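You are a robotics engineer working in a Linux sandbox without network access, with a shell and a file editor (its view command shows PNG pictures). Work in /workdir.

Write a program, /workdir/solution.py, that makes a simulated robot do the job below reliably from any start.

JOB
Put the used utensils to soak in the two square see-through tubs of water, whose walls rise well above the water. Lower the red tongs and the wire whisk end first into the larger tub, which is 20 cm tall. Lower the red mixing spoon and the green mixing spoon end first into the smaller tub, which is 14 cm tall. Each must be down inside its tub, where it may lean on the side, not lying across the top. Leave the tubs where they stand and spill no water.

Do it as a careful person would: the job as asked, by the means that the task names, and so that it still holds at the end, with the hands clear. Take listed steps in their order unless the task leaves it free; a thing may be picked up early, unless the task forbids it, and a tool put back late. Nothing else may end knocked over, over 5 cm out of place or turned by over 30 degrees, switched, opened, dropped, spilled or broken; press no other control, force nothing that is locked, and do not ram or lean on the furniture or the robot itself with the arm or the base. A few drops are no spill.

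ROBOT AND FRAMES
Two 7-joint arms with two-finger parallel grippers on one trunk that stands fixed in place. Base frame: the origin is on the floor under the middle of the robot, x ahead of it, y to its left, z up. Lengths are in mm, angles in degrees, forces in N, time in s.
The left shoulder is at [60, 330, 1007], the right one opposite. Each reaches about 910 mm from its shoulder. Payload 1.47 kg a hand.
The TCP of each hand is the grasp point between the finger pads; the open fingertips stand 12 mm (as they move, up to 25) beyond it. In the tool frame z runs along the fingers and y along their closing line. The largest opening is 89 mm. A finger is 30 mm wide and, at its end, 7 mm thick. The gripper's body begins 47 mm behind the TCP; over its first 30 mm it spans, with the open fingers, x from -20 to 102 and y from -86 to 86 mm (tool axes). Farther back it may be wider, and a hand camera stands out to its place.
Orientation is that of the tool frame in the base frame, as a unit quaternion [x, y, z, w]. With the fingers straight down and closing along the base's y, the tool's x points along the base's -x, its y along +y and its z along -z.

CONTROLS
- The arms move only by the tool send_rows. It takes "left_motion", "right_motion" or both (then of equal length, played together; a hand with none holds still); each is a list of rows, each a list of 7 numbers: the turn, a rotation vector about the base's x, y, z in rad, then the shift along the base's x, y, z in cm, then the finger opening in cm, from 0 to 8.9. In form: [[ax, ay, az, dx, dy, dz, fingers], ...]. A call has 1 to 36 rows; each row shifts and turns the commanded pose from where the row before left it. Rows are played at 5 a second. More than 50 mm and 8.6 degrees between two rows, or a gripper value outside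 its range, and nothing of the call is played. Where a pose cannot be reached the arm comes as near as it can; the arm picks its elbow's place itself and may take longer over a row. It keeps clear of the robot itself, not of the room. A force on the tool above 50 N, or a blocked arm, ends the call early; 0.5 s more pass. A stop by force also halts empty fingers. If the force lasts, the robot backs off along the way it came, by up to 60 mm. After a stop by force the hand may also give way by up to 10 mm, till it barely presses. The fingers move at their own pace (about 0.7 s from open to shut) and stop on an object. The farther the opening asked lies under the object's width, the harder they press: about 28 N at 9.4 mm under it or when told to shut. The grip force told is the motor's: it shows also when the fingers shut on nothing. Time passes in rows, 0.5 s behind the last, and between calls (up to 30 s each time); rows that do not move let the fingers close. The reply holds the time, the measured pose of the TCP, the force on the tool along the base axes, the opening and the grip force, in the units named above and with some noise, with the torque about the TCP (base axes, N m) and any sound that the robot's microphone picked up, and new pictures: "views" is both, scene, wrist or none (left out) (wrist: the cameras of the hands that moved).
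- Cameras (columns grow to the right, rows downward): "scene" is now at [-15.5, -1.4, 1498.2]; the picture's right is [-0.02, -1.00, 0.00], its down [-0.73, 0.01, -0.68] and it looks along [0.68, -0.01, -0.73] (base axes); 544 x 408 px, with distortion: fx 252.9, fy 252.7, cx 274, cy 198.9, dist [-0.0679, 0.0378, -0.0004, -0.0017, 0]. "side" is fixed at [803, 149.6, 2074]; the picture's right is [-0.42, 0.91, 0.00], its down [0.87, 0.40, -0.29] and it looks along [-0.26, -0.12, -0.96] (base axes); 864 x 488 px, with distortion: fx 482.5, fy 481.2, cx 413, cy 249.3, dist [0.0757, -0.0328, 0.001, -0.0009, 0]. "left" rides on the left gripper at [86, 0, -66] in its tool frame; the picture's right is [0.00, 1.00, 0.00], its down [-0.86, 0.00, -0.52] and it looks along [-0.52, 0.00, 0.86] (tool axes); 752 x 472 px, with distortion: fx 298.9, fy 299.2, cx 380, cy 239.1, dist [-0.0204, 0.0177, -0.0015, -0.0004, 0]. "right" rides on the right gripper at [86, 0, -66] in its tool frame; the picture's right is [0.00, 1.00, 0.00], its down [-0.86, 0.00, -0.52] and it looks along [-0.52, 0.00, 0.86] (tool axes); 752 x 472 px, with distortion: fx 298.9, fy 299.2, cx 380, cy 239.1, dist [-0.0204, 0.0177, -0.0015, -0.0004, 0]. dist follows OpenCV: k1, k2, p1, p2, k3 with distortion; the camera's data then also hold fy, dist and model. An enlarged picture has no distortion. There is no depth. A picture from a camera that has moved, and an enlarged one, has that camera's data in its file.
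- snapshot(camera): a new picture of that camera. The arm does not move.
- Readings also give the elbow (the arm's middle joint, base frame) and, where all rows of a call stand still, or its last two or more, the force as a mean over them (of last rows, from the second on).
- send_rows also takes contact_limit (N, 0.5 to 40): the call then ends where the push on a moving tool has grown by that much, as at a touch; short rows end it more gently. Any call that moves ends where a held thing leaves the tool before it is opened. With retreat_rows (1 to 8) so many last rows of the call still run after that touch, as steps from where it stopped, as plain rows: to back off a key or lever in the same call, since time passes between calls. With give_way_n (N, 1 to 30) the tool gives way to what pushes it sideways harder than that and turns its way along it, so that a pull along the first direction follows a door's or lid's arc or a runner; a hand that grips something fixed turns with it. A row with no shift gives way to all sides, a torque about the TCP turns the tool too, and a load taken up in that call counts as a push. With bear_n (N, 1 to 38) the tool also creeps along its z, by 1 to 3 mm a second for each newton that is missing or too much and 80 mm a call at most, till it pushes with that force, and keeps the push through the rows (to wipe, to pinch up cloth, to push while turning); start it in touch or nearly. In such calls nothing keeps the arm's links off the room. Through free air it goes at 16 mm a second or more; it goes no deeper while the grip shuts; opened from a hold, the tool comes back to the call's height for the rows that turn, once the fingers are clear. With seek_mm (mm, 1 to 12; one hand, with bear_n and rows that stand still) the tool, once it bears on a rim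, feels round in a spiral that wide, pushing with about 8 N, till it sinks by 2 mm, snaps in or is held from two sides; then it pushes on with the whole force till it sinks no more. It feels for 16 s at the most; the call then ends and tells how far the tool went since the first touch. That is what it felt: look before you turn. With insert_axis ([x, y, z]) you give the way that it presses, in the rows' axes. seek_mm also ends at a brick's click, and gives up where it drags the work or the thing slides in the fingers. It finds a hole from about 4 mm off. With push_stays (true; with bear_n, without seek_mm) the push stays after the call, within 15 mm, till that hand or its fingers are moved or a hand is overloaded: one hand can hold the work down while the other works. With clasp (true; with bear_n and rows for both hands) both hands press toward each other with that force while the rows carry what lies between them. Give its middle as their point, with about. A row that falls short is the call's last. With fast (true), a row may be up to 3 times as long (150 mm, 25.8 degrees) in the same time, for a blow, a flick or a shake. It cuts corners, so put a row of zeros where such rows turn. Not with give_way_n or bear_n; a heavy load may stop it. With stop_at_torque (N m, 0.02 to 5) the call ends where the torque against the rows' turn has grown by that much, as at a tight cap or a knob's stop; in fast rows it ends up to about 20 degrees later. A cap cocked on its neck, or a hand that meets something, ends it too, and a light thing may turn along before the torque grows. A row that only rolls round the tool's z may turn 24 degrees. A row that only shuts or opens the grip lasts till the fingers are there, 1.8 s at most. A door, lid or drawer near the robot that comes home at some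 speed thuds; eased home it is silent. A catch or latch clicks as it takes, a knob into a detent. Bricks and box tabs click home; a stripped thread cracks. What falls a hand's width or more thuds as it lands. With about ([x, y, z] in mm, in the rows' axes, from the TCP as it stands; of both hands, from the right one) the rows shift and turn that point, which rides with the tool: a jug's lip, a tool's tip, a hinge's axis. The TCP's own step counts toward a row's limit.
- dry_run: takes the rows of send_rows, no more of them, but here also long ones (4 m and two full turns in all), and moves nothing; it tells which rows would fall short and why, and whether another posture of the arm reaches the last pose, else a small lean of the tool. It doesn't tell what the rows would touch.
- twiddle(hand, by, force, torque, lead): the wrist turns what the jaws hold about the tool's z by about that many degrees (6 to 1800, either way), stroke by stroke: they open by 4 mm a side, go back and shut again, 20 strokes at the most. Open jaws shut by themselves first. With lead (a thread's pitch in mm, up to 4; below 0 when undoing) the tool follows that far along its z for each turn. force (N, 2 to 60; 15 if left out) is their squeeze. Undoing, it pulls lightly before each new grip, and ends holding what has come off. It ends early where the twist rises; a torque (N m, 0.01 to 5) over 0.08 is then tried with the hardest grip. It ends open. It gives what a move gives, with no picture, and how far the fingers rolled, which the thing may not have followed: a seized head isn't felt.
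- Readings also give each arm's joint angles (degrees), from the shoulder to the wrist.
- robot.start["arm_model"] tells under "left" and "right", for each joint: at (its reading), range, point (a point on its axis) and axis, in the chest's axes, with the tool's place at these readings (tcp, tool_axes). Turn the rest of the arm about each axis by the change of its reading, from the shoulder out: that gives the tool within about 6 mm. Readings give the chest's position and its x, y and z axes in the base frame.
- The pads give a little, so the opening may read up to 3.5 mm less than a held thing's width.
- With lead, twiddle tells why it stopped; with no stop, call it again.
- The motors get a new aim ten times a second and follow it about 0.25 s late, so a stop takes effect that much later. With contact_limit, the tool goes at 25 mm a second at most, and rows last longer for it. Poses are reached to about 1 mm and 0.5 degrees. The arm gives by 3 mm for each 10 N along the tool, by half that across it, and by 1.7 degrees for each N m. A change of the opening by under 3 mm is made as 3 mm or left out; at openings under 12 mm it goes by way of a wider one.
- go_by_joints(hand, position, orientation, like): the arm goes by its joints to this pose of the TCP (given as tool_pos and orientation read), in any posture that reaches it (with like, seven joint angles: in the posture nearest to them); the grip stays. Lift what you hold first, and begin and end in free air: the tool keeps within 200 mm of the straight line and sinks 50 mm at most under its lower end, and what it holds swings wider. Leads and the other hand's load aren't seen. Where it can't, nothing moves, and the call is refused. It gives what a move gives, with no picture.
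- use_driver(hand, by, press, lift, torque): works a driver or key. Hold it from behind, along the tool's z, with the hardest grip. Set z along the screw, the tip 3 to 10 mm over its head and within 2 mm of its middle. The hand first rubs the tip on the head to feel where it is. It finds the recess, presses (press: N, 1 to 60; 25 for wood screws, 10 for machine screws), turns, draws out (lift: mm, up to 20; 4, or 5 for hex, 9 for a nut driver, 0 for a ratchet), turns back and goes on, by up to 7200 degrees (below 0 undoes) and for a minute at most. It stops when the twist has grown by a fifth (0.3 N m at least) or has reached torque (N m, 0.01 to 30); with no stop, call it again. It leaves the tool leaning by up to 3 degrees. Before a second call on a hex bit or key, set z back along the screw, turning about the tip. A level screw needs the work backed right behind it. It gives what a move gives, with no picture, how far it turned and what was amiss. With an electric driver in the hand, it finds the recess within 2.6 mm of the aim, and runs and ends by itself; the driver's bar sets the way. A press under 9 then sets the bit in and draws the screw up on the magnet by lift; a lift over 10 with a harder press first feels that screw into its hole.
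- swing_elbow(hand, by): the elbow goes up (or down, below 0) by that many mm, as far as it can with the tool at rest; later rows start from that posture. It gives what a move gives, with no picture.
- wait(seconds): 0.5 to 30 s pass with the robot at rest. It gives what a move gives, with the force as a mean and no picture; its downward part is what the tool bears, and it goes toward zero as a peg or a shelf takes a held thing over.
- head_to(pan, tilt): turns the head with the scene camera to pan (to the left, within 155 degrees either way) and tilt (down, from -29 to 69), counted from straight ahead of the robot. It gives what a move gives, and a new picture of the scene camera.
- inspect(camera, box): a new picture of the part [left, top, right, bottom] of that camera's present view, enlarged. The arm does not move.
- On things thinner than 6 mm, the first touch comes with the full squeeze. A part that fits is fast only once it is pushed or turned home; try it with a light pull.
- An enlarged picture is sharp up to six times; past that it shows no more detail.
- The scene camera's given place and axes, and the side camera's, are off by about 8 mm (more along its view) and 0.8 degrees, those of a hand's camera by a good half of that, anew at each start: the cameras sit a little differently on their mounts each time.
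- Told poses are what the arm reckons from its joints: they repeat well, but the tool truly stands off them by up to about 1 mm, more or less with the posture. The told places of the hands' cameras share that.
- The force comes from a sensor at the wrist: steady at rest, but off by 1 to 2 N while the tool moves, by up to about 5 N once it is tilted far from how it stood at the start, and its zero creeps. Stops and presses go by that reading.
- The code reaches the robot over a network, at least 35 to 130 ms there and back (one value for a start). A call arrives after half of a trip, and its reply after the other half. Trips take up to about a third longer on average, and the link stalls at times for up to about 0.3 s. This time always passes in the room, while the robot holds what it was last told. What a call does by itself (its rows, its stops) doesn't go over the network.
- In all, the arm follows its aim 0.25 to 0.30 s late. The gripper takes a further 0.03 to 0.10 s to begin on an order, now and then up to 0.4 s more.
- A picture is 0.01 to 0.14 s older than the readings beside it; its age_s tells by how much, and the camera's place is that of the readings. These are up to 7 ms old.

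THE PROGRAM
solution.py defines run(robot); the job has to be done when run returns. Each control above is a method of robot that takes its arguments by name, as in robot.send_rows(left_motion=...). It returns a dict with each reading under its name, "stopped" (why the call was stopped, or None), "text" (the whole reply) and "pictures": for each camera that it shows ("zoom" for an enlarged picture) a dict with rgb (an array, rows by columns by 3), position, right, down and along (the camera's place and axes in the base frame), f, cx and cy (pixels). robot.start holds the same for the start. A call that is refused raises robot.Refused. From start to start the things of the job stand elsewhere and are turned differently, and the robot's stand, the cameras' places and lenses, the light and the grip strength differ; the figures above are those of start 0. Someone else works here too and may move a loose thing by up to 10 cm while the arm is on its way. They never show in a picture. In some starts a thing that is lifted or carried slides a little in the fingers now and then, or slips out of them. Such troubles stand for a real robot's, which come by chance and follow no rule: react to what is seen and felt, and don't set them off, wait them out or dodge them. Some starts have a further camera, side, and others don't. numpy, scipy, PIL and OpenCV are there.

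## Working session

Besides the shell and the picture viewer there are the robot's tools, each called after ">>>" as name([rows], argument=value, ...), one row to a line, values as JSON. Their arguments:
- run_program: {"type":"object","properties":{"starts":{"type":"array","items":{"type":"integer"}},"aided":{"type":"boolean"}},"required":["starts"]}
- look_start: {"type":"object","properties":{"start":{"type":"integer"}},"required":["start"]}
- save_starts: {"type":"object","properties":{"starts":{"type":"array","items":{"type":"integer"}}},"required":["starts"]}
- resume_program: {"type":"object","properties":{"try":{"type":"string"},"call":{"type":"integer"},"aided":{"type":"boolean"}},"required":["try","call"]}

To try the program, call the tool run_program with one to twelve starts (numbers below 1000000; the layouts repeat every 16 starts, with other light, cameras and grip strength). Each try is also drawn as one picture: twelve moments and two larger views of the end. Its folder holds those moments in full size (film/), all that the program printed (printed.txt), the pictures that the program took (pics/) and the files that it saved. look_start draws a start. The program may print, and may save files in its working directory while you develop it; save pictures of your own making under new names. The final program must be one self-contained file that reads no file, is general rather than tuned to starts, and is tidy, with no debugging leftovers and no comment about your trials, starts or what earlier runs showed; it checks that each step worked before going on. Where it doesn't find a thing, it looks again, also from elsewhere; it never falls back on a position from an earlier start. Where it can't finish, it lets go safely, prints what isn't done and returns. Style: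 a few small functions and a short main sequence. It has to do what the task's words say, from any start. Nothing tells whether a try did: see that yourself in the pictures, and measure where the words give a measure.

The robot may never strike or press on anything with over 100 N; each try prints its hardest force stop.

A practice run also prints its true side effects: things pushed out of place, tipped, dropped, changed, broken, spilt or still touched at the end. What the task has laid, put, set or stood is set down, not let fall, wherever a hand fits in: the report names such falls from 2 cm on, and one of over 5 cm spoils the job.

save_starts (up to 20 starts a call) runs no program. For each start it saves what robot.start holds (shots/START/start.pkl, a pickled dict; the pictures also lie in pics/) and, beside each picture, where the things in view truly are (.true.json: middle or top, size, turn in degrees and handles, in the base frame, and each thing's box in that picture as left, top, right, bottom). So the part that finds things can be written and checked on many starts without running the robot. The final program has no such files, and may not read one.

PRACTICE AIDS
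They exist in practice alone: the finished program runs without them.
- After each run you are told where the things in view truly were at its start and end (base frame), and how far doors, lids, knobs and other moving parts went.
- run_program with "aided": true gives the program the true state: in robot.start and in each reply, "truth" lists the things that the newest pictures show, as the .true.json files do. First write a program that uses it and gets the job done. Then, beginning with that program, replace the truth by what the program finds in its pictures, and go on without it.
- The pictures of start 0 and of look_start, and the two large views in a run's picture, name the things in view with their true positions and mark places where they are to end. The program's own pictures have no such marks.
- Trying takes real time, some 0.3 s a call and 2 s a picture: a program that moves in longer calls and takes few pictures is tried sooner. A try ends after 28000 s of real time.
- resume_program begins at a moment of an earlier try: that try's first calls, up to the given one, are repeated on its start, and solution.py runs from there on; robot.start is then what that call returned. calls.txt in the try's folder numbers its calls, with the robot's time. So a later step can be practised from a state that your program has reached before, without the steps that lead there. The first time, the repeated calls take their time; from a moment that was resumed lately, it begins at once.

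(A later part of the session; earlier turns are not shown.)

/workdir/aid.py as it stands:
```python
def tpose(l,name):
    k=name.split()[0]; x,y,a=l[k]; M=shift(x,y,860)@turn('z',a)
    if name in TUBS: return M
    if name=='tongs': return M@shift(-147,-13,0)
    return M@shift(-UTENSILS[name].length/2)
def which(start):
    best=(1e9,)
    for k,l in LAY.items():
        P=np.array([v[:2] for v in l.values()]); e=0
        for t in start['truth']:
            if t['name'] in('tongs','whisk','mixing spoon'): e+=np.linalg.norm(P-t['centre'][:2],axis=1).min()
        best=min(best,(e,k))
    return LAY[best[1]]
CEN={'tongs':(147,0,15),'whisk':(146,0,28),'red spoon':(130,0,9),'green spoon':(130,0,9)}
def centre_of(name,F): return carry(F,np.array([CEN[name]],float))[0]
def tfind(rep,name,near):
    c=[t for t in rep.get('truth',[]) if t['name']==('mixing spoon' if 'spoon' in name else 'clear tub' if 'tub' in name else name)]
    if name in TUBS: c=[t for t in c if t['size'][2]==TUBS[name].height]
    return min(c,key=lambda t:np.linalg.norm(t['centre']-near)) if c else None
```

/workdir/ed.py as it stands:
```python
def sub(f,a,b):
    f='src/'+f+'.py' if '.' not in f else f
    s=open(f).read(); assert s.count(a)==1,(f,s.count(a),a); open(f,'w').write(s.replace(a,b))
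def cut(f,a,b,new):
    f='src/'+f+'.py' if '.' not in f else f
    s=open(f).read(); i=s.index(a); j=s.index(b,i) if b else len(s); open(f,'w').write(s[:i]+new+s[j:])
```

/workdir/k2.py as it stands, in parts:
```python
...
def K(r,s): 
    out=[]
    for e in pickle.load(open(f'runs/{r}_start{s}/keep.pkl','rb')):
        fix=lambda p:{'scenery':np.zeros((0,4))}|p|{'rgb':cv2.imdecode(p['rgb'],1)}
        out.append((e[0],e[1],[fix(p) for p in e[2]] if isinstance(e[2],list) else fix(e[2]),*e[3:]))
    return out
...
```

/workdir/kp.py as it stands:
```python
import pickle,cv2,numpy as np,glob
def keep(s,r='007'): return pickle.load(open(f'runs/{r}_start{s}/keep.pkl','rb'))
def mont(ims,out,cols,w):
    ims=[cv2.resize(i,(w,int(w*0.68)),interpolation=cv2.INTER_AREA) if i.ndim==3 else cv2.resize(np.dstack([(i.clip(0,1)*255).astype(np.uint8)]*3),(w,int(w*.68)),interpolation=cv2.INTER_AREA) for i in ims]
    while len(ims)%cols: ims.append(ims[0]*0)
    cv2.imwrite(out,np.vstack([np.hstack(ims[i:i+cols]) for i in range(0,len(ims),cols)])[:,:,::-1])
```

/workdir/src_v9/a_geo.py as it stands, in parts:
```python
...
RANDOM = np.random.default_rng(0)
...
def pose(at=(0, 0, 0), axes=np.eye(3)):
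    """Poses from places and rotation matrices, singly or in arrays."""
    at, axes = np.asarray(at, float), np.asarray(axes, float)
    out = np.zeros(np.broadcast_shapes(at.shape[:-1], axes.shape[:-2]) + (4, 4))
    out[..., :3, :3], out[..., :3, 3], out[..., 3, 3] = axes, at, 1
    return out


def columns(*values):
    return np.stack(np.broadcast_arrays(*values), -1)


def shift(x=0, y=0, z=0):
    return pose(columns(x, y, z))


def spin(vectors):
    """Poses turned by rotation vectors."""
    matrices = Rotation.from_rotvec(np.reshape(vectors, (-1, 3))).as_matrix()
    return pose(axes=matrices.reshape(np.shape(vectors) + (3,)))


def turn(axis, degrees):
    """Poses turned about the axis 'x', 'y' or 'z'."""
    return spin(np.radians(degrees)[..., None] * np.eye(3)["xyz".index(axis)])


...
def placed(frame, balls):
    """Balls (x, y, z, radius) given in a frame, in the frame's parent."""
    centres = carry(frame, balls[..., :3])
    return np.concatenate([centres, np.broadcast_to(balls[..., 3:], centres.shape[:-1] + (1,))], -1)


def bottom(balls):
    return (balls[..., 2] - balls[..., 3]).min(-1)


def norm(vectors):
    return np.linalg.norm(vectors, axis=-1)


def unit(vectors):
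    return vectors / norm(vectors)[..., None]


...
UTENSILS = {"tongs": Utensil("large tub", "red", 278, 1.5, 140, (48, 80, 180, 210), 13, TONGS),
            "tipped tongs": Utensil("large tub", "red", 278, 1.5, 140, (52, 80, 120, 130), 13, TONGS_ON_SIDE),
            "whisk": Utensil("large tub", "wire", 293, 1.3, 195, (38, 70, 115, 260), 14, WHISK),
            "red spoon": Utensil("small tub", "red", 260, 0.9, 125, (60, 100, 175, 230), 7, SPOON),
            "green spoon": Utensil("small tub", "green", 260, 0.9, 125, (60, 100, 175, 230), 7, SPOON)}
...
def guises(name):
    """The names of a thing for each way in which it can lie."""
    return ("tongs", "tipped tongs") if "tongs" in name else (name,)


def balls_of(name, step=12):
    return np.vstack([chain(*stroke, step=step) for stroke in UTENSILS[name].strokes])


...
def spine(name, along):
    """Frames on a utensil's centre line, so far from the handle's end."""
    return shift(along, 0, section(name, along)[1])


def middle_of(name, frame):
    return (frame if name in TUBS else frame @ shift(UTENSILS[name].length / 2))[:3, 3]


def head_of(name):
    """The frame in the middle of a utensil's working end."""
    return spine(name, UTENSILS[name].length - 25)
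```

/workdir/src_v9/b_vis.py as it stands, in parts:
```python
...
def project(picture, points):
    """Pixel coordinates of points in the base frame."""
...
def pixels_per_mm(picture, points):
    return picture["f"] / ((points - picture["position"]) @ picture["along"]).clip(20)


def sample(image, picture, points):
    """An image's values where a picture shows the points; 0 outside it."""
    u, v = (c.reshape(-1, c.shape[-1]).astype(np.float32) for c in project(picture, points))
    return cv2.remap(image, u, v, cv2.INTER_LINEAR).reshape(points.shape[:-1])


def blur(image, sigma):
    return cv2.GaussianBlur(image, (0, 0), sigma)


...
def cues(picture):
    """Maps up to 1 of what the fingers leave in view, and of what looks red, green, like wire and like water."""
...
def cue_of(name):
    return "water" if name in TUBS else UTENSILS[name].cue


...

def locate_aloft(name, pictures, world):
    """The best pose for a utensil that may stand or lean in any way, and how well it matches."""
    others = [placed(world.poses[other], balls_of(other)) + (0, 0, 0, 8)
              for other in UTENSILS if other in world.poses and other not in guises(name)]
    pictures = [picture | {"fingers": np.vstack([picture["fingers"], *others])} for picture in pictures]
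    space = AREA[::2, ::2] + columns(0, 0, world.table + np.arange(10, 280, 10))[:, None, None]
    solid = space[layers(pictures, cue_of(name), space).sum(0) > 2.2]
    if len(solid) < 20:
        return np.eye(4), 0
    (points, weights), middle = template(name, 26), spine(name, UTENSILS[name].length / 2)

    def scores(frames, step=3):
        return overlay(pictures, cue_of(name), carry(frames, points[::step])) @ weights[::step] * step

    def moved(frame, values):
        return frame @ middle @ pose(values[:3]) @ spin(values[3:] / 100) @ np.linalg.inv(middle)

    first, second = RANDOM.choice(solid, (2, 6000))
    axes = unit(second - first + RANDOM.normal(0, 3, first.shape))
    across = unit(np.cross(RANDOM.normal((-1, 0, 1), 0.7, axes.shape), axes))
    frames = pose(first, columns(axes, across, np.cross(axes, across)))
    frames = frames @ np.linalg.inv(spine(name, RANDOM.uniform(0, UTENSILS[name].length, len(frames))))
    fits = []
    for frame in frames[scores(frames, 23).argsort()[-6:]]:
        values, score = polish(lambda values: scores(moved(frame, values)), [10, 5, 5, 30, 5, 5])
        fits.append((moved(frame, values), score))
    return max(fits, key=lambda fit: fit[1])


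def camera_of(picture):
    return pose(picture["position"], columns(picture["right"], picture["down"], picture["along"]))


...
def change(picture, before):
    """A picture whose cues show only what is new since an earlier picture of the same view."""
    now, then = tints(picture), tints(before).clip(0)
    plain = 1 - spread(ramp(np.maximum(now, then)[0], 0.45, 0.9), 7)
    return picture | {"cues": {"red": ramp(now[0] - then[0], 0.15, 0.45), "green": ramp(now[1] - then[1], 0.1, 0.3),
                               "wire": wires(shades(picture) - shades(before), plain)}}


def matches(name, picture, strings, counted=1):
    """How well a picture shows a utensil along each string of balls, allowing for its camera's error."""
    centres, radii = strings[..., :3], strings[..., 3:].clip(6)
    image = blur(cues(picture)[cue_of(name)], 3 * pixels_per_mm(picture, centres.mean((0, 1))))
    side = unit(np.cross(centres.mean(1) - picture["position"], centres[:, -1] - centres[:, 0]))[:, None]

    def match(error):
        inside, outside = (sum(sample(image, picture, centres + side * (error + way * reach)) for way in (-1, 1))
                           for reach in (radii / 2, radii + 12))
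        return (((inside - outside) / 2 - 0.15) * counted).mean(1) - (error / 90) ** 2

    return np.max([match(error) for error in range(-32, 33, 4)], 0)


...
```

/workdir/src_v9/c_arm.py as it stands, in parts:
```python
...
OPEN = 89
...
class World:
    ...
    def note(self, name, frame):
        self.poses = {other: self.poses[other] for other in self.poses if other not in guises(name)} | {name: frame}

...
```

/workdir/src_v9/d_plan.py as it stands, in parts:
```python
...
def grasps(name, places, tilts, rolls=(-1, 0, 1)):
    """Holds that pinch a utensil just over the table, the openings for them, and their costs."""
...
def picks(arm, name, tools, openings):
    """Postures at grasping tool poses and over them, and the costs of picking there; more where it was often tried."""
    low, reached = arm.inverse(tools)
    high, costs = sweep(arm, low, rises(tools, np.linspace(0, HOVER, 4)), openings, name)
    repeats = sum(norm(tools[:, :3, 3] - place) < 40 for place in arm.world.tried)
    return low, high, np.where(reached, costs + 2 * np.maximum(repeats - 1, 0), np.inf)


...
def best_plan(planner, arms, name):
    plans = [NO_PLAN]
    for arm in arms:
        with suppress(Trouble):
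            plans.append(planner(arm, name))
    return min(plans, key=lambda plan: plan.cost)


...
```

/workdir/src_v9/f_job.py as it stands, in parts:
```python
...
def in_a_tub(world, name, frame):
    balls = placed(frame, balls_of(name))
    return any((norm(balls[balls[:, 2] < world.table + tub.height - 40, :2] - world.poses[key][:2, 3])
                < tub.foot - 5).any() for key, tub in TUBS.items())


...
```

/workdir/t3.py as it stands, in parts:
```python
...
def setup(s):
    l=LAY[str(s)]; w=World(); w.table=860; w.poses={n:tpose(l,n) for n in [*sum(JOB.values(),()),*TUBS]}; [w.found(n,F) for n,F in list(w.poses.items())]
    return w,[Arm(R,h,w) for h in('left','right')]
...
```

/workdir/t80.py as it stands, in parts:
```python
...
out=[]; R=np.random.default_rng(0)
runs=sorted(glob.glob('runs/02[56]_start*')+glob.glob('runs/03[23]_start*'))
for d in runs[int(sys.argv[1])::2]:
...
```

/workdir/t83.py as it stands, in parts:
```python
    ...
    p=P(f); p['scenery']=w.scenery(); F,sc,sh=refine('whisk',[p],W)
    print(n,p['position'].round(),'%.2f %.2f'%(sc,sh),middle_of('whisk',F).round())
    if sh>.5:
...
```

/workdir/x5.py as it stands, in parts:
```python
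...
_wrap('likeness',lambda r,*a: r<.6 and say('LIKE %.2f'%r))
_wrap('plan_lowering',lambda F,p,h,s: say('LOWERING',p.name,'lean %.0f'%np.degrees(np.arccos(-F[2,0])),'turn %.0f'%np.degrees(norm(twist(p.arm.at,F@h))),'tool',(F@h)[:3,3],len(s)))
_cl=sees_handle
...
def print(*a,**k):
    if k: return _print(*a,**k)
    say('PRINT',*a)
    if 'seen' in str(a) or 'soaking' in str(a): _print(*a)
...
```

```bash
cd /workdir && cat k2.py; cat > t84.py <<'E'
from k2 import *
import glob
np.set_printoptions(precision=0,suppress=True,linewidth=200)
for d in sorted(glob.glob('runs/031_start*')+glob.glob('runs/02[789]_start*')):
    r,s=d[5:].split('_start'); Kp=K(r,s); seen=set()
    for i,e in enumerate(Kp):
        if e[0] not in('soak','aloft'): continue
        name=e[1]; tr=e[-1] or []; nm='mixing spoon' if 'spoon' in name else guises(name)[0]
        T=e[4] if e[0]=='soak' else e[4].get(UTENSILS[name].tub)
        c=[np.array(t['centre']) for t in tr if t['name']==nm and t['centre'][2]>915]
        c=[x for x in c if norm(x[:2]-T[:2,3])>88]
        if c and (e[0],name,tuple((c[0]//20))) not in seen:
            seen.add((e[0],name,tuple((c[0]//20)))); print(r,s,i,e[0],name,c[0],'tubdist %.0f'%norm(c[0][:2]-T[:2,3]), middle_of(name,e[3]) if e[0]=='aloft' else '')
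E
python3 t84.py
```

```text
from t3 import *
from kp import mont
def K(r,s): 
    out=[]
    for e in pickle.load(open(f'runs/{r}_start{s}/keep.pkl','rb')):
        fix=lambda p:{'scenery':np.zeros((0,4))}|p|{'rgb':cv2.imdecode(p['rgb'],1)}
        out.append((e[0],e[1],[fix(p) for p in e[2]] if isinstance(e[2],list) else fix(e[2]),*e[3:]))
    return out
def dots(im,p,pts,c=(255,255,0),r=3):
    for u,w in zip(*project(p,pts)): cv2.circle(im,(int(u),int(w)),r,c,-1)
    return im
028 165 10 soak tipped tongs [999. 221. 949.] tubdist 357 
028 165 13 aloft tongs [999. 221. 949.] tubdist 357 [1029.  185.  955.]
031 177 9 soak whisk [ 654.  124. 1005.] tubdist 137 
031 177 12 aloft whisk [ 654.  124. 1005.] tubdist 137 [ 638.  128. 1002.]
031 178 9 soak whisk [576. 263. 973.] tubdist 188 
031 178 12 aloft whisk [576. 263. 973.] tubdist 188 [1115.  -36.  887.]
031 179 3 soak tongs [840. 187. 995.] tubdist 323 
031 179 6 aloft tongs [837. 188. 995.] tubdist 320 [ 866.  194. 1001.]
031 180 9 soak whisk [ 786.  519. 1005.] tubdist 495 
031 181 4 soak whisk [657.  21. 998.] tubdist 101 
031 181 7 aloft whisk [657.  21. 998.] tubdist 101 [1215.   22.  875.]
031 181 16 soak tongs [541.  96. 994.] tubdist 119 
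031 181 19 aloft tongs [533.  87. 993.] tubdist 129 [551.  85. 985.]
031 182 10 soak whisk [ 525.   44. 1005.] tubdist 129 
031 182 16 aloft whisk [ 525.   44. 1005.] tubdist 129 [1098. 1003.  887.]
031 185 2 soak tongs [697. 165. 994.] tubdist 130 
031 185 5 aloft tongs [697. 165. 994.] tubdist 130 [728. 163. 953.]
031 185 9 soak whisk [ 475.   74. 1006.] tubdist 123 
031 185 17 aloft whisk [ 475.   74. 1006.] tubdist 123 [493. 113. 972.]
031 186 3 soak tongs [466. 222. 981.] tubdist 144 
031 186 6 aloft tongs [466. 222. 981.] tubdist 144 [ 479.  235. 1005.]
031 186 10 soak whisk [ 464.  -60. 1005.] tubdist 140 
031 186 16 aloft whisk [ 464.  -60. 1005.] tubdist 140 [991. 302. 966.]
031 188 2 soak tongs [655.  48. 995.] tubdist 124 
031 188 5 aloft tongs [655.  48. 995.] tubdist 124 [671.  53. 966.]
031 188 10 soak whisk [ 641.  185. 1005.] tubdist 146 
```

```bash
cd /workdir && head -20 t3.py; cat > t85.py <<'E'
from k2 import *
import glob
np.set_printoptions(precision=0,suppress=True,linewidth=200)
ims=[]
for s,i in ((177,12),(178,12),(181,7),(182,16),(185,17),(186,16)):
    e=K('031',s)[i]; c=[np.array(t['centre']) for t in K('031',s)[{177:9,178:9,181:4,182:10,185:9,186:10}[s]][-1] if t['name']=='whisk'][0]
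    row=[]
    for p in e[2]:
        u,v=project(p,c[None]); u,v=int(np.clip(u[0],0,751)),int(np.clip(v[0],0,471))
        wi=(cues(p)['wire']*255).astype(np.uint8)
        a=np.pad(p['rgb'][...,::-1],((150,150),(150,150),(0,0)))[v+30:v+270,u+30:u+270]; b=np.pad(wi,150)[v+30:v+270,u+30:u+270]
        row+= [cv2.resize(a,(200,200)),cv2.resize(np.dstack([b]*3),(200,200))]
    ims.append(np.hstack(row))
cv2.imwrite('v.png',np.vstack(ims))
E
python3 t85.py
```

```text
import json,pickle,time,sys,glob
exec(''.join(open(f).read() for f in sorted(glob.glob('src/*.py'))))
np.set_printoptions(suppress=True,precision=0,linewidth=200)
LAY=json.load(open('layouts.json')); exec(open('aid.py').read())
st=pickle.load(open('shots/0/start.pkl','rb'))
for h in('left','right'): st[h+'_joint angles']=np.degrees(PARKED)
class R: start=st
def describe(G):
    z=G[:3,2]; c=G[:3,3]+z*20
    return 's%3.0f t%3.0f r%3.0f %s'%(c[0],np.degrees(np.arcsin(z[0])),np.degrees(np.arctan2(z[1],-z[2])),'back ' if G[0,0]<0 else 'front')
def setup(s):
    l=LAY[str(s)]; w=World(); w.table=860; w.poses={n:tpose(l,n) for n in [*sum(JOB.values(),()),*TUBS]}; [w.found(n,F) for n,F in list(w.poses.items())]
    return w,[Arm(R,h,w) for h in('left','right')]
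if __name__=='__main__':
  for s in map(int,sys.argv[1:]):
    w,arms=setup(s)
    for i,name in enumerate(sum(JOB.values(),())):
        t0=time.time(); A=arms[i//2:i//2+1]; p=best_plan(plan_soak,A,name); out=f'{s:2d} {name[:5]} %.1f'%p.cost
        if p.cost>3:
            q=best_plan(plan_slide,A,name); out+=' slide %.1f'%q.cost
```

View /workdir/v.png

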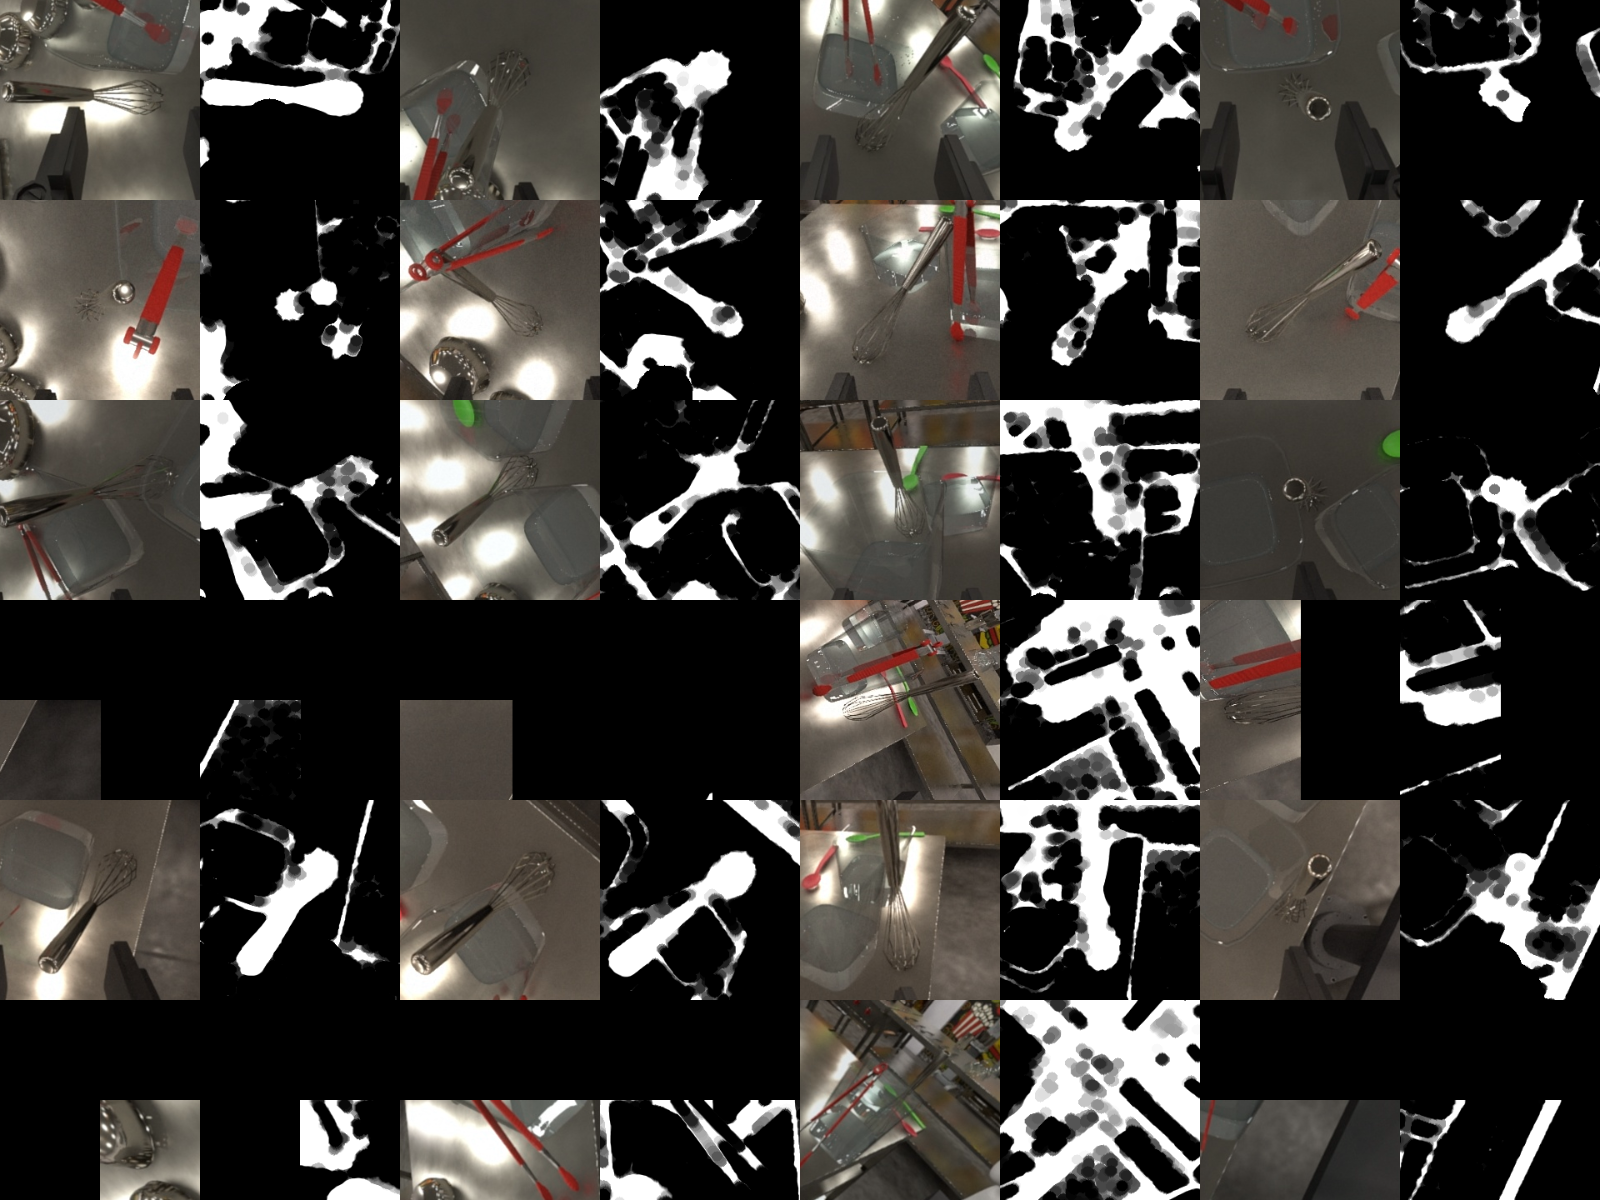

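```bash
cd /workdir && cat > t86.py <<'E'
from k2 import *
import glob
np.set_printoptions(precision=0,suppress=True,linewidth=200)
def standing(name,views,place,table=860):
    balls=balls_of(name,18)
    def frames(v):
        F=pose(v[:,:3]*(1,1,0))@spin(v[:,3:5]@np.eye(3)[:2])@turn('z',v[:,2])@turn('y',90)@np.linalg.inv(head_of(name))
        return shift(*place[:2],table-bottom(placed(F,balls)))@F
    scale=np.array([180,180,90,.3,.3]); v=RANDOM.normal(0,scale,(12000,5))
    for k in (0.15,0.07,0.03,0):
        S=np.array([matches(name,p,placed(frames(v),balls)) for p in views])
        o=np.argsort(-(S.mean(0)+S.min(0)))[:40]
        if k: v=np.vstack([v[o],np.repeat(v[o],40,0)+RANDOM.normal(0,scale*k*(1,1,3,1.5,1.5),(1600,5))])
    return frames(v[o[:1]])[0],S[:,o[0]]
if __name__=='__main__':
  for d in (sorted(glob.glob('runs/031_start*'))+sorted(glob.glob('runs/02[56]_start*')))[int(sys.argv[1])::2]:
    r,s=d[5:].split('_start')
    for i,e in enumerate(K(r,s)):
        if e[0]!='soak': continue
        name=guises(e[1])[0]; tr=e[-1] or []; nm='mixing spoon' if 'spoon' in name else name; T=e[4]
        c=[np.array(t['centre']) for t in tr if t['name']==nm]
        st=[x for x in c if x[2]>915 and norm(x[:2]-T[:2,3])>88 and norm(x[:2]-T[:2,3])<600 and 'spoon' not in name]
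        if e[5] and not st: continue
        n=len(e[2])//2; views=[change(a,b) for a,b in zip(e[2][:n],e[2][n:])]; t0=time.time()
        F,S=standing(name,views,T[:3,3]); m=centre_of(name,F)
        print('STAND' if st else '-',r,s,i,name,S*100,m,'lean %.0f'%np.degrees(np.arccos(-F[2,0])),'err',st[0]-m if st else '','%.0fs'%(time.time()-t0),flush=True)
E
(python3 t86.py 0 > o0.txt & python3 t86.py 1 > o1.txt; wait); cat o0.txt o1.txt | grep STAND; echo; cat o0.txt o1.txt | grep -v STAND | sed -E 's/\[ */[/' | awk -F'[' '{split($2,a," "); x=a[1]+0; y=a[2]+0; print (x<y?x:y), $0}' | sort -rn | head -24; cat o0.txt o1.txt | wc -l
```

```text
STAND 031 177 9 whisk [65. 77.] [ 645.  100. 1007.] lean 4 err [ 9. 24. -2.] 3s
STAND 031 179 3 tongs [30. 37.] [873. 224. 994.] lean 10 err [-33. -37.   1.] 4s
STAND 031 181 4 whisk [78. 78.] [ 669.   18. 1001.] lean 18 err [-12.   3.  -3.] 3s
STAND 031 181 16 tongs [16. 28.] [554. 117. 990.] lean 13 err [-13. -21.   4.] 5s
STAND 031 185 2 tongs [27. 29.] [697. 175. 989.] lean 13 err [ -0. -10.   5.] 4s
STAND 031 185 9 whisk [83. 78.] [ 485.   73. 1006.] lean 8 err [-10.   1.   0.] 2s
STAND 031 178 9 whisk [54. 40.] [565. 281. 982.] lean 38 err [ 11. -18.  -9.] 3s
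STAND 031 180 9 whisk [55. 54.] [ 809.  534. 1007.] lean 4 err [-23. -15.  -2.] 2s
STAND 031 182 10 whisk [81. 84.] [ 534.   62. 1007.] lean 3 err [ -9. -18.  -2.] 2s
STAND 031 186 3 tongs [39. 34.] [489. 238. 975.] lean 32 err [-23. -16.   6.] 4s
STAND 031 186 10 whisk [82. 77.] [ 473.  -56. 1007.] lean 3 err [-9. -4. -2.] 2s
STAND 031 188 2 tongs [17. 35.] [654.  72. 990.] lean 9 err [  1. -24.   5.] 4s
STAND 031 188 10 whisk [77. 80.] [ 625.  200. 1007.] lean 3 err [ 16. -15.  -2.] 2s
STAND 026 165 6 tongs [-4. 32.] [550. 451. 994.] lean 7 err [31. 60.  1.] 4s

62 - 031 181 57 green spoon [62. 70.] [ 806. -322.  924.] lean 65 err  2s
59 - 031 180 23 red spoon [59. 63.] [ 629. -268.  938.] lean 57 err  2s
55 - 026 174 8 whisk [56. 55.] [601. 458. 946.] lean 61 err  2s
48 - 031 177 47 green spoon [48. 48.] [ 470. -297.  934.] lean 59 err  2s
47 - 031 177 35 red spoon [49. 47.] [ 449. -202.  953.] lean 48 err  2s
47 - 026 174 6 whisk [47. 51.] [507. 474. 962.] lean 51 err  2s
45 - 025 163 8 whisk [45. 47.] [616. 362. 966.] lean 49 err  2s
44 - 026 174 7 whisk [49. 44.] [546. 482. 959.] lean 53 err  2s
42 - 031 183 26 green spoon [53. 42.] [ 550. -216.  952.] lean 48 err  2s
41 - 031 187 9 whisk [69. 41.] [607. 175. 971.] lean 45 err  2s
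41 - 031 179 28 green spoon [47. 41.] [ 699. -290.  906.] lean 75 err  2s
41 - 026 176 6 whisk [44. 41.] [655. 221. 964.] lean 50 err  2s
39 - 031 184 7 whisk [63. 39.] [674. 228. 957.] lean 54 err  2s
36 - 031 188 25 red spoon [67. 36.] [ 625. -107.  954.] lean 46 err  2s
36 - 026 174 21 whisk [36. 37.] [884. 341. 968.] lean 47 err  2s
36 - 026 165 15 green spoon [36. 37.] [ 739. -281.  931.] lean 61 err  2s
35 - 031 183 10 whisk [37. 35.] [654. 440. 961.] lean 51 err  2s
31 - 031 185 26 green spoon [31. 35.] [ 439. -292.  947.] lean 51 err  2s
29 - 031 182 54 green spoon [29. 33.] [ 673. -294.  940.] lean 55 err  2s
28 - 031 188 22 red spoon [30. 28.] [619. -99. 922.] lean 66 err  2s
28 - 026 169 6 whisk [28. 38.] [686. 256. 964.] lean 50 err  2s
27 - 031 180 3 tongs [30. 27.] [728. 253. 972.] lean 48 err  5s
24 - 031 177 49 green spoon [24. 24.] [ 599. -242.  938.] lean 56 err  2s
21 - 026 174 23 whisk [31. 21.] [871. 325. 971.] lean 45 err  2s
91
```

```bash
cd /workdir && cat > t87.py <<'E'
from k2 import *
import glob
np.set_printoptions(precision=0,suppress=True,linewidth=200)
def matches2(name, picture, strings, slack):
    centres, radii = strings[..., :3], strings[..., 3:].clip(6)
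    image = blur(cues(picture)[cue_of(name)], 3 * pixels_per_mm(picture, centres.mean((0, 1))).clip(0,2))
    side = unit(np.cross(centres.mean(1) - picture["position"], centres[:, -1] - centres[:, 0]))[:, None]
    def match(error):
        inside, outside = (sum(sample(image, picture, centres + side * (error + way * reach)) for way in (-1, 1))
                           for reach in (radii / 2, radii + 12))
        return (((inside - outside) / 2 - 0.15)).mean(1) - (error / 90) ** 2
    return np.max([match(error) for error in range(-slack, slack+1, 4)], 0)
def standing(name,views,place,table=860,N=30000):
    balls=balls_of(name,18)
    def frames(v):
        F=pose(v[:,:3]*(1,1,0))@spin(v[:,3:5]@np.eye(3)[:2])@turn('z',v[:,2])@turn('y',90)@np.linalg.inv(head_of(name))
        return shift(*place[:2],table-bottom(placed(F,balls)))@F
    scale=np.array([150,150,90,.3,.3]); v=RANDOM.normal(0,scale,(N,5))
    for k,slack in ((0.12,16),(0.06,8),(0.03,4),(0.015,4),(0,4)):
        v=v[norm(v[:,3:])<.8]
        S=np.array([matches2(name,p,placed(frames(v),balls),slack) for p in views])
        o=np.argsort(-S.mean(0))[:60]
        if k: v=np.vstack([v[o],np.repeat(v[o],40,0)+RANDOM.normal(0,scale*k*(1,1,3,1.5,1.5),(2400,5))])
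    return frames(v[o[:1]])[0],S[:,o[0]]
if __name__=='__main__':
  for d in sorted(glob.glob('runs/031_start*'))[int(sys.argv[1])::2]:
    r,s=d[5:].split('_start'); last=None; st={}; cnt={}
    for i,e in enumerate(K(r,s)):
        if e[0]=='soak':
            name=guises(e[1])[0]; st[name]=[np.array(t['centre']) for t in e[-1] or [] if t['name']==name and t['centre'][2]>915]; cnt[name]=0
        if e[0]!='aloft': continue
        name=e[1]; cnt[name]=cnt.get(name,0)+1
        if cnt[name]>(2 if 'spoon' not in name else 1): continue
        others = [placed(e[4][o], balls_of(o)) + (0, 0, 0, 8) for o in UTENSILS if o in e[4] and o not in guises(name)]
        views=[p|{'fingers':np.vstack([p['fingers'],*others])} for p in e[2]]; p=views[3]; place=p['position']+p['along']*400; t0=time.time()
        F,S=standing(name,views,place); m=centre_of(name,F); c=st.get(name)
        print(r,s,i,name,'%.2f'%S.mean(),S*100,m,'lean %.0f'%np.degrees(np.arccos(-F[2,0])),'err',c[0]-m if c else '','off %.0f'%norm(c[0][:2]-place[:2]) if c else '','%.0fs'%(time.time()-t0),flush=True)
E
(python3 t87.py 0 > o0.txt & python3 t87.py 1 > o1.txt; wait); cat o0.txt o1.txt | sort -k4,4 -k2,2
```

```text
031 181 64 green spoon 0.04 [-15.  60. -15. -15.] [ 367. -194.  990.] lean 4 err   5s
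031 184 22 green spoon 0.51 [25. 40. 64. 76.] [608. -34. 955.] lean 46 err   5s
031 186 38 green spoon 0.06 [-15.  71. -15. -15.] [ 263. -363.  990.] lean 5 err   5s
031 187 23 green spoon -0.01 [-15.  40. -15. -15.] [ 304. -234.  989.] lean 7 err   5s
031 188 38 green spoon 0.34 [76. -9. -8. 76.] [886.  -2. 972.] lean 32 err   5s
031 177 45 red spoon 0.00 [-15. -15. -15.  47.] [ 380. -217.  986.] lean 14 err   5s
031 178 24 red spoon 0.36 [48. 40. 20. 35.] [630.  -8. 969.] lean 37 err   5s
031 181 53 red spoon 0.25 [ -8.  61. -11.  59.] [640.  26. 964.] lean 39 err   5s
031 183 20 red spoon -0.06 [-15.  19. -15. -15.] [ 345. -164.  986.] lean 15 err   5s
031 185 24 red spoon 0.41 [34. 32. 38. 62.] [ 587. -176.  954.] lean 46 err   5s
031 186 33 red spoon 0.29 [17. 24. 31. 45.] [ 592. -221.  955.] lean 45 err   5s
031 187 18 red spoon -0.10 [-15. -15.   7. -15.] [ 745. -665.  980.] lean 26 err   5s
031 177 6 tongs 0.34 [21. 39. 16. 58.] [816.  83. 994.] lean 23 err [-13.  -3.  13.] off 88 11s
031 178 5 tongs 0.29 [48.  8. 10. 48.] [481. 220. 993.] lean 5 err [-11. -14.   5.] off 44 11s
031 178 6 tongs 0.30 [12. 18. 41. 49.] [499. 220. 995.] lean 8 err [-29. -14.   3.] off 73 11s
031 179 6 tongs 0.10 [ -0. -15.  23.  31.] [886. 197. 991.] lean 18 err [-46. -10.   4.] off 230 11s
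031 179 7 tongs 0.36 [27. 24. 54. 40.] [837. 206. 992.] lean 1 err [  3. -19.   3.] off 80 10s
031 181 19 tongs 0.30 [36. 28. 24. 29.] [541.  95. 986.] lean 17 err [-0.  1.  8.] off 216 11s
031 181 20 tongs 0.25 [42.  7. 25. 24.] [547.  89. 992.] lean 13 err [-6.  7.  2.] off 31 11s
031 182 5 tongs 0.30 [ 4. 16. 58. 41.] [614. 133. 993.] lean 3 err [  2. -12.   5.] off 12 12s
031 182 6 tongs 0.30 [ 3. 12. 58. 46.] [609. 125. 995.] lean 7 err [ 7. -4.  3.] off 90 11s
031 185 5 tongs 0.26 [-15.  16.  39.  62.] [678. 181. 989.] lean 16 err [ 19. -16.   5.] off 159 11s
031 185 6 tongs 0.15 [-11.   1.  43.  28.] [679. 174. 993.] lean 9 err [18. -9.  1.] off 14 11s
031 186 6 tongs 0.18 [ 3. 42. -1. 29.] [480. 215. 988.] lean 26 err [-14.   7.  -7.] off 77 11s
031 186 7 tongs 0.26 [49. 33. 10. 11.] [481. 227. 973.] lean 32 err [-15.  -5.   8.] off 81 12s
031 188 5 tongs 0.31 [31. 22. 46. 25.] [654.  64. 990.] lean 9 err [  1. -16.   5.] off 93 11s
031 188 6 tongs 0.23 [30.  6. 30. 25.] [657.  63. 990.] lean 8 err [ -2. -15.   5.] off 38 11s
031 177 12 whisk 0.49 [75. 18. 42. 63.] [ 661.  118. 1007.] lean 5 err [-7.  6. -2.] off 53 5s
031 177 13 whisk 0.38 [20. 32. 40. 60.] [ 660.  133. 1005.] lean 11 err [-6. -9. -0.] off 74 5s
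031 178 12 whisk 0.52 [47. 51. 42. 67.] [585. 271. 975.] lean 42 err [-9. -8. -2.] off 86 5s
031 178 15 whisk 0.60 [47. 56. 67. 72.] [589. 275. 980.] lean 39 err [-13. -12.  -7.] off 74 5s
031 181 10 whisk 0.60 [40. 62. 61. 77.] [ 672.    4. 1001.] lean 17 err [-15.  17.  -3.] off 128 5s
031 181 7 whisk 0.51 [41. 61. 40. 63.] [ 669.   -0. 1001.] lean 17 err [-12.  21.  -3.] off 102 5s
031 182 16 whisk 0.31 [33.  7.  8. 76.] [903. 422. 984.] lean 36 err [-378. -378.   21.] off 480 6s
031 182 19 whisk 0.35 [75. 11. -5. 59.] [914. 408. 977.] lean 41 err [-389. -364.   28.] off 468 5s
031 185 17 whisk 0.52 [64. 73. 54. 19.] [ 483.   59. 1004.] lean 12 err [-8. 15.  2.] off 115 6s
031 185 18 whisk 0.59 [71. 64. 39. 61.] [ 477.   81. 1004.] lean 13 err [-2. -7.  2.] off 89 5s
031 186 16 whisk 0.27 [53. -3. 42. 15.] [358. 349. 988.] lean 32 err [ 106. -409.   17.] off 570 5s
031 186 17 whisk 0.32 [27. 28. 10. 64.] [930. 388. 993.] lean 28 err [-466. -448.   12.] off 458 5s
```

```bash
cd /workdir && python3 - <<'E'
from ed import *
cut('b_vis','def locate_aloft(name, pictures, world):','def camera_of','''def locate_standing(name, pictures, world, place):
    """The best pose near a place for a utensil that stands or leans on its head, and how well it matches."""
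    others = [placed(world.poses[other], balls_of(other)) + (0, 0, 0, 8)
              for other in UTENSILS if other in world.poses and other not in guises(name)]
    pictures = [picture | {"fingers": np.vstack([picture["fingers"], *others]), "scenery": np.zeros((0, 4))}
                for picture in pictures]
    balls, heads = balls_of(name, 18), shift(*place[:2])[None] @ turn("y", 90)
    for scatter, copies, slack in ((1, 30000, 16), (0.15, 40, 8), (0.07, 40, 4), (0.03, 40, 4), (0.015, 40, 4)):
        x, y, *turns = RANDOM.normal(0, scatter, (5, len(heads) * copies)) * np.c_[[150, 150, 2, 0.35, 0.35]]
        heads = shift(x, y) @ np.repeat(heads, copies, 0) @ spin(columns(*turns))
        frames = heads @ np.linalg.inv(head_of(name))
        frames = shift(z=world.table - bottom(placed(frames, balls))) @ frames
        scores = np.mean([matches(name, picture, placed(frames, balls), slack=slack) for picture in pictures], 0)
        scores -= frames[:, 2, 0] > -0.65
        heads = heads[scores.argsort()[-60:]]
    return frames[scores.argmax()], scores.max()


''')
sub('b_vis','def matches(name, picture, strings, counted=1):','def matches(name, picture, strings, counted=1, slack=32):')
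sub('b_vis','for error in range(-32, 33, 4)]','for error in range(-slack, slack + 1, 4)]')
sub('a_geo','''    return spine(name, UTENSILS[name].length - 25)
''','''    return spine(name, UTENSILS[name].length - 25)


def rolled(name, frame):
    """The poses in which a utensil fills the same room as in this one: turned about its own axis."""
    head, angles = head_of(name), np.radians(np.arange(0, 360, 45 if name == "whisk" else 180))
    axis = unit((head - spine(name, 50))[:3, 3])
    return frame @ head @ spin(columns(angles) * axis) @ np.linalg.inv(head)
''')
E
cat > t88.py <<'E'
from k2 import *
import glob
np.set_printoptions(precision=1,suppress=True,linewidth=200)
for d in sorted(glob.glob('runs/031_start*'))[int(sys.argv[1])::2]:
    r,s=d[5:].split('_start'); st={}; cnt={}
    for i,e in enumerate(K(r,s)):
        if e[0]=='soak':
            name=guises(e[1])[0]; st[name]=[np.array(t['centre']) for t in e[-1] or [] if t['name']==name and t['centre'][2]>915]; cnt[name]=0
        if e[0]!='aloft' or 'spoon' in e[1]: continue
        name=e[1]; cnt[name]=cnt.get(name,0)+1
        if cnt[name]!=2: continue
        w,arms=setup(int(s)%16); w.poses=dict(e[4]); w.clutter=e[5]; p=e[2][3]; place=p['position']+p['along']*400; t0=time.time()
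        F,S=locate_standing(name,e[2],w,place); m=centre_of(name,F); c=st.get(name)
        print(r,s,name,'%.2f'%S,m.round(),'lean %.0f'%np.degrees(np.arccos(-F[2,0])),'err',(c[0]-m).round() if c else '','intub',in_a_tub(w,name,F),'%.0fs'%(time.time()-t0),flush=True)
        if not c or norm(c[0]-m)>60: continue
        pickle.dump((name,F,w.poses,w.clutter,int(s)),open(f'stand_{s}_{name}.pkl','wb'))
        for G in rolled(name,F):
            w.note(name,G); holds,op,_=grasps(name,UTENSILS[name].grip[:1],(15,30,45),(0,))
            pk=[picks(a,name,G@holds,OPEN)[2].min() for a in arms]
            print('    z',G[:3,2],'picks',np.array(pk),'plan',np.array([best_plan(plan_soak,[a],name).cost for a in arms]),flush=True)
E
(python3 t88.py 0 > o0.txt 2>&1 & python3 t88.py 1 > o1.txt 2>&1; wait); cat o0.txt o1.txt
```

```text
031 177 whisk 0.38 [ 655.  132. 1005.] lean 10 err [-1. -8. -0.] intub False 7s
    z [-0.7  0.7 -0.1] picks [ 0. inf] plan [2.3 inf]
    z [ 0.   1.  -0.2] picks [ 0. inf] plan [2.6 inf]
    z [ 0.7  0.7 -0.1] picks [inf inf] plan [inf inf]
    z [ 1.  -0.  -0.1] picks [inf inf] plan [inf inf]
    z [ 0.7 -0.7  0. ] picks [inf inf] plan [inf inf]
    z [-0.  -1.   0.1] picks [inf  0.] plan [inf 2.7]
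    z [-0.7 -0.7  0. ] picks [0. 0.] plan [2.7 3.8]
    z [-1.   0.  -0.1] picks [ 0. inf] plan [2.4 inf]
031 179 tongs 0.36 [834. 202. 992.] lean 2 err [  6. -15.   3.] intub False 12s
    z [0.9 0.3 0. ] picks [inf inf] plan [inf inf]
    z [-0.9 -0.3 -0. ] picks [ 0. inf] plan [2.3 inf]
031 181 whisk 0.60 [ 673.    5. 1002.] lean 17 err [-16.  16.  -4.] intub False 6s
    z [ 0.5 -0.8  0.3] picks [inf inf] plan [inf  9.]
    z [-0.3 -0.9  0.2] picks [inf  0.] plan [4.7 2.2]
    z [-0.9 -0.5  0. ] picks [0. 0.] plan [2.3 2.1]
    z [-0.9  0.2 -0.2] picks [ 0. inf] plan [2.5 inf]
    z [-0.5  0.8 -0.4] picks [ 0. inf] plan [2.5 inf]
    z [ 0.3  0.9 -0.4] picks [0.1 inf] plan [2.4 inf]
    z [ 0.9  0.4 -0.2] picks [inf inf] plan [inf inf]
    z [ 1.  -0.3  0.1] picks [inf inf] plan [inf inf]
031 181 tongs 0.25 [548.  91. 992.] lean 12 err [-7.  5.  2.] intub False 11s
    z [-0.7  0.7  0.2] picks [ 0. inf] plan [1.8 inf]
    z [ 0.7 -0.7 -0.2] picks [inf inf] plan [inf inf]
031 185 tongs 0.15 [679. 165. 994.] lean 8 err [18. -0. -0.] intub False 11s
    z [-1.  -0.2 -0.1] picks [0. 0.] plan [1.3 2.2]
    z [1.  0.2 0.1] picks [inf inf] plan [inf inf]
031 185 whisk 0.59 [ 474.   81. 1005.] lean 11 err [ 1. -7.  1.] intub False 6s
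    z [ 0.2  1.  -0.1] picks [ 0. inf] plan [1.8 inf]
    z [ 0.8  0.5 -0.2] picks [inf inf] plan [inf inf]
    z [ 0.9 -0.2 -0.2] picks [inf inf] plan [inf inf]
    z [ 0.5 -0.8 -0.2] picks [inf 0.1] plan [inf 2.2]
    z [-0.2 -1.  -0. ] picks [inf  0.] plan [9. 2.]
    z [-0.8 -0.5  0.1] picks [0.1 0.8] plan [2.4 3.1]
    z [-1.   0.2  0.1] picks [ 0. inf] plan [2.1 inf]
    z [-0.5  0.8  0. ] picks [ 0. inf] plan [1.9 inf]
031 178 tongs 0.30 [498. 223. 995.] lean 8 err [-28. -17.   3.] intub False 13s
    z [-0.8 -0.6 -0. ] picks [ 0. inf] plan [1.5 inf]
    z [0.8 0.6 0. ] picks [inf inf] plan [4.2 inf]
031 178 whisk 0.60 [580. 272. 971.] lean 46 err [-4. -9.  2.] intub False 6s
    z [-0.4 -0.6 -0.7] picks [inf inf] plan [inf inf]
    z [-0.8  0.  -0.6] picks [inf inf] plan [inf inf]
    z [-0.7  0.7 -0.2] picks [inf inf] plan [inf inf]
    z [-0.2  0.9  0.3] picks [inf inf] plan [5.7 inf]
    z [0.4 0.7 0.6] picks [0.1 inf] plan [2.8 inf]
    z [0.8 0.  0.5] picks [inf inf] plan [inf inf]
    z [ 0.8 -0.6  0.1] picks [inf inf] plan [inf inf]
    z [ 0.3 -0.9 -0.4] picks [inf inf] plan [inf inf]
031 182 tongs 0.29 [608. 126. 994.] lean 6 err [ 8. -5.  4.] intub True 12s
    z [ 1.   0.2 -0. ] picks [inf inf] plan [inf inf]
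    z [-1.  -0.2  0. ] picks [ 0. inf] plan [1.1 3.4]
031 182 whisk 0.28 [901. 410. 974.] lean 43 err [-376. -366.   31.] intub False 6s
031 186 tongs 0.26 [483. 228. 974.] lean 31 err [-17.  -6.   7.] intub False 12s
    z [ 0.1 -0.8 -0.5] picks [inf inf] plan [inf inf]
    z [-0.1  0.8  0.5] picks [inf inf] plan [1.7 inf]
031 186 whisk 0.31 [929. 391. 998.] lean 22 err [-465. -451.    7.] intub False 6s
031 188 tongs 0.22 [656.  64. 991.] lean 8 err [ -1. -16.   4.] intub False 12s
    z [ 1.   0.2 -0.1] picks [inf inf] plan [inf inf]
    z [-1.  -0.2  0.1] picks [0. 0.] plan [1.8 1.7]
```

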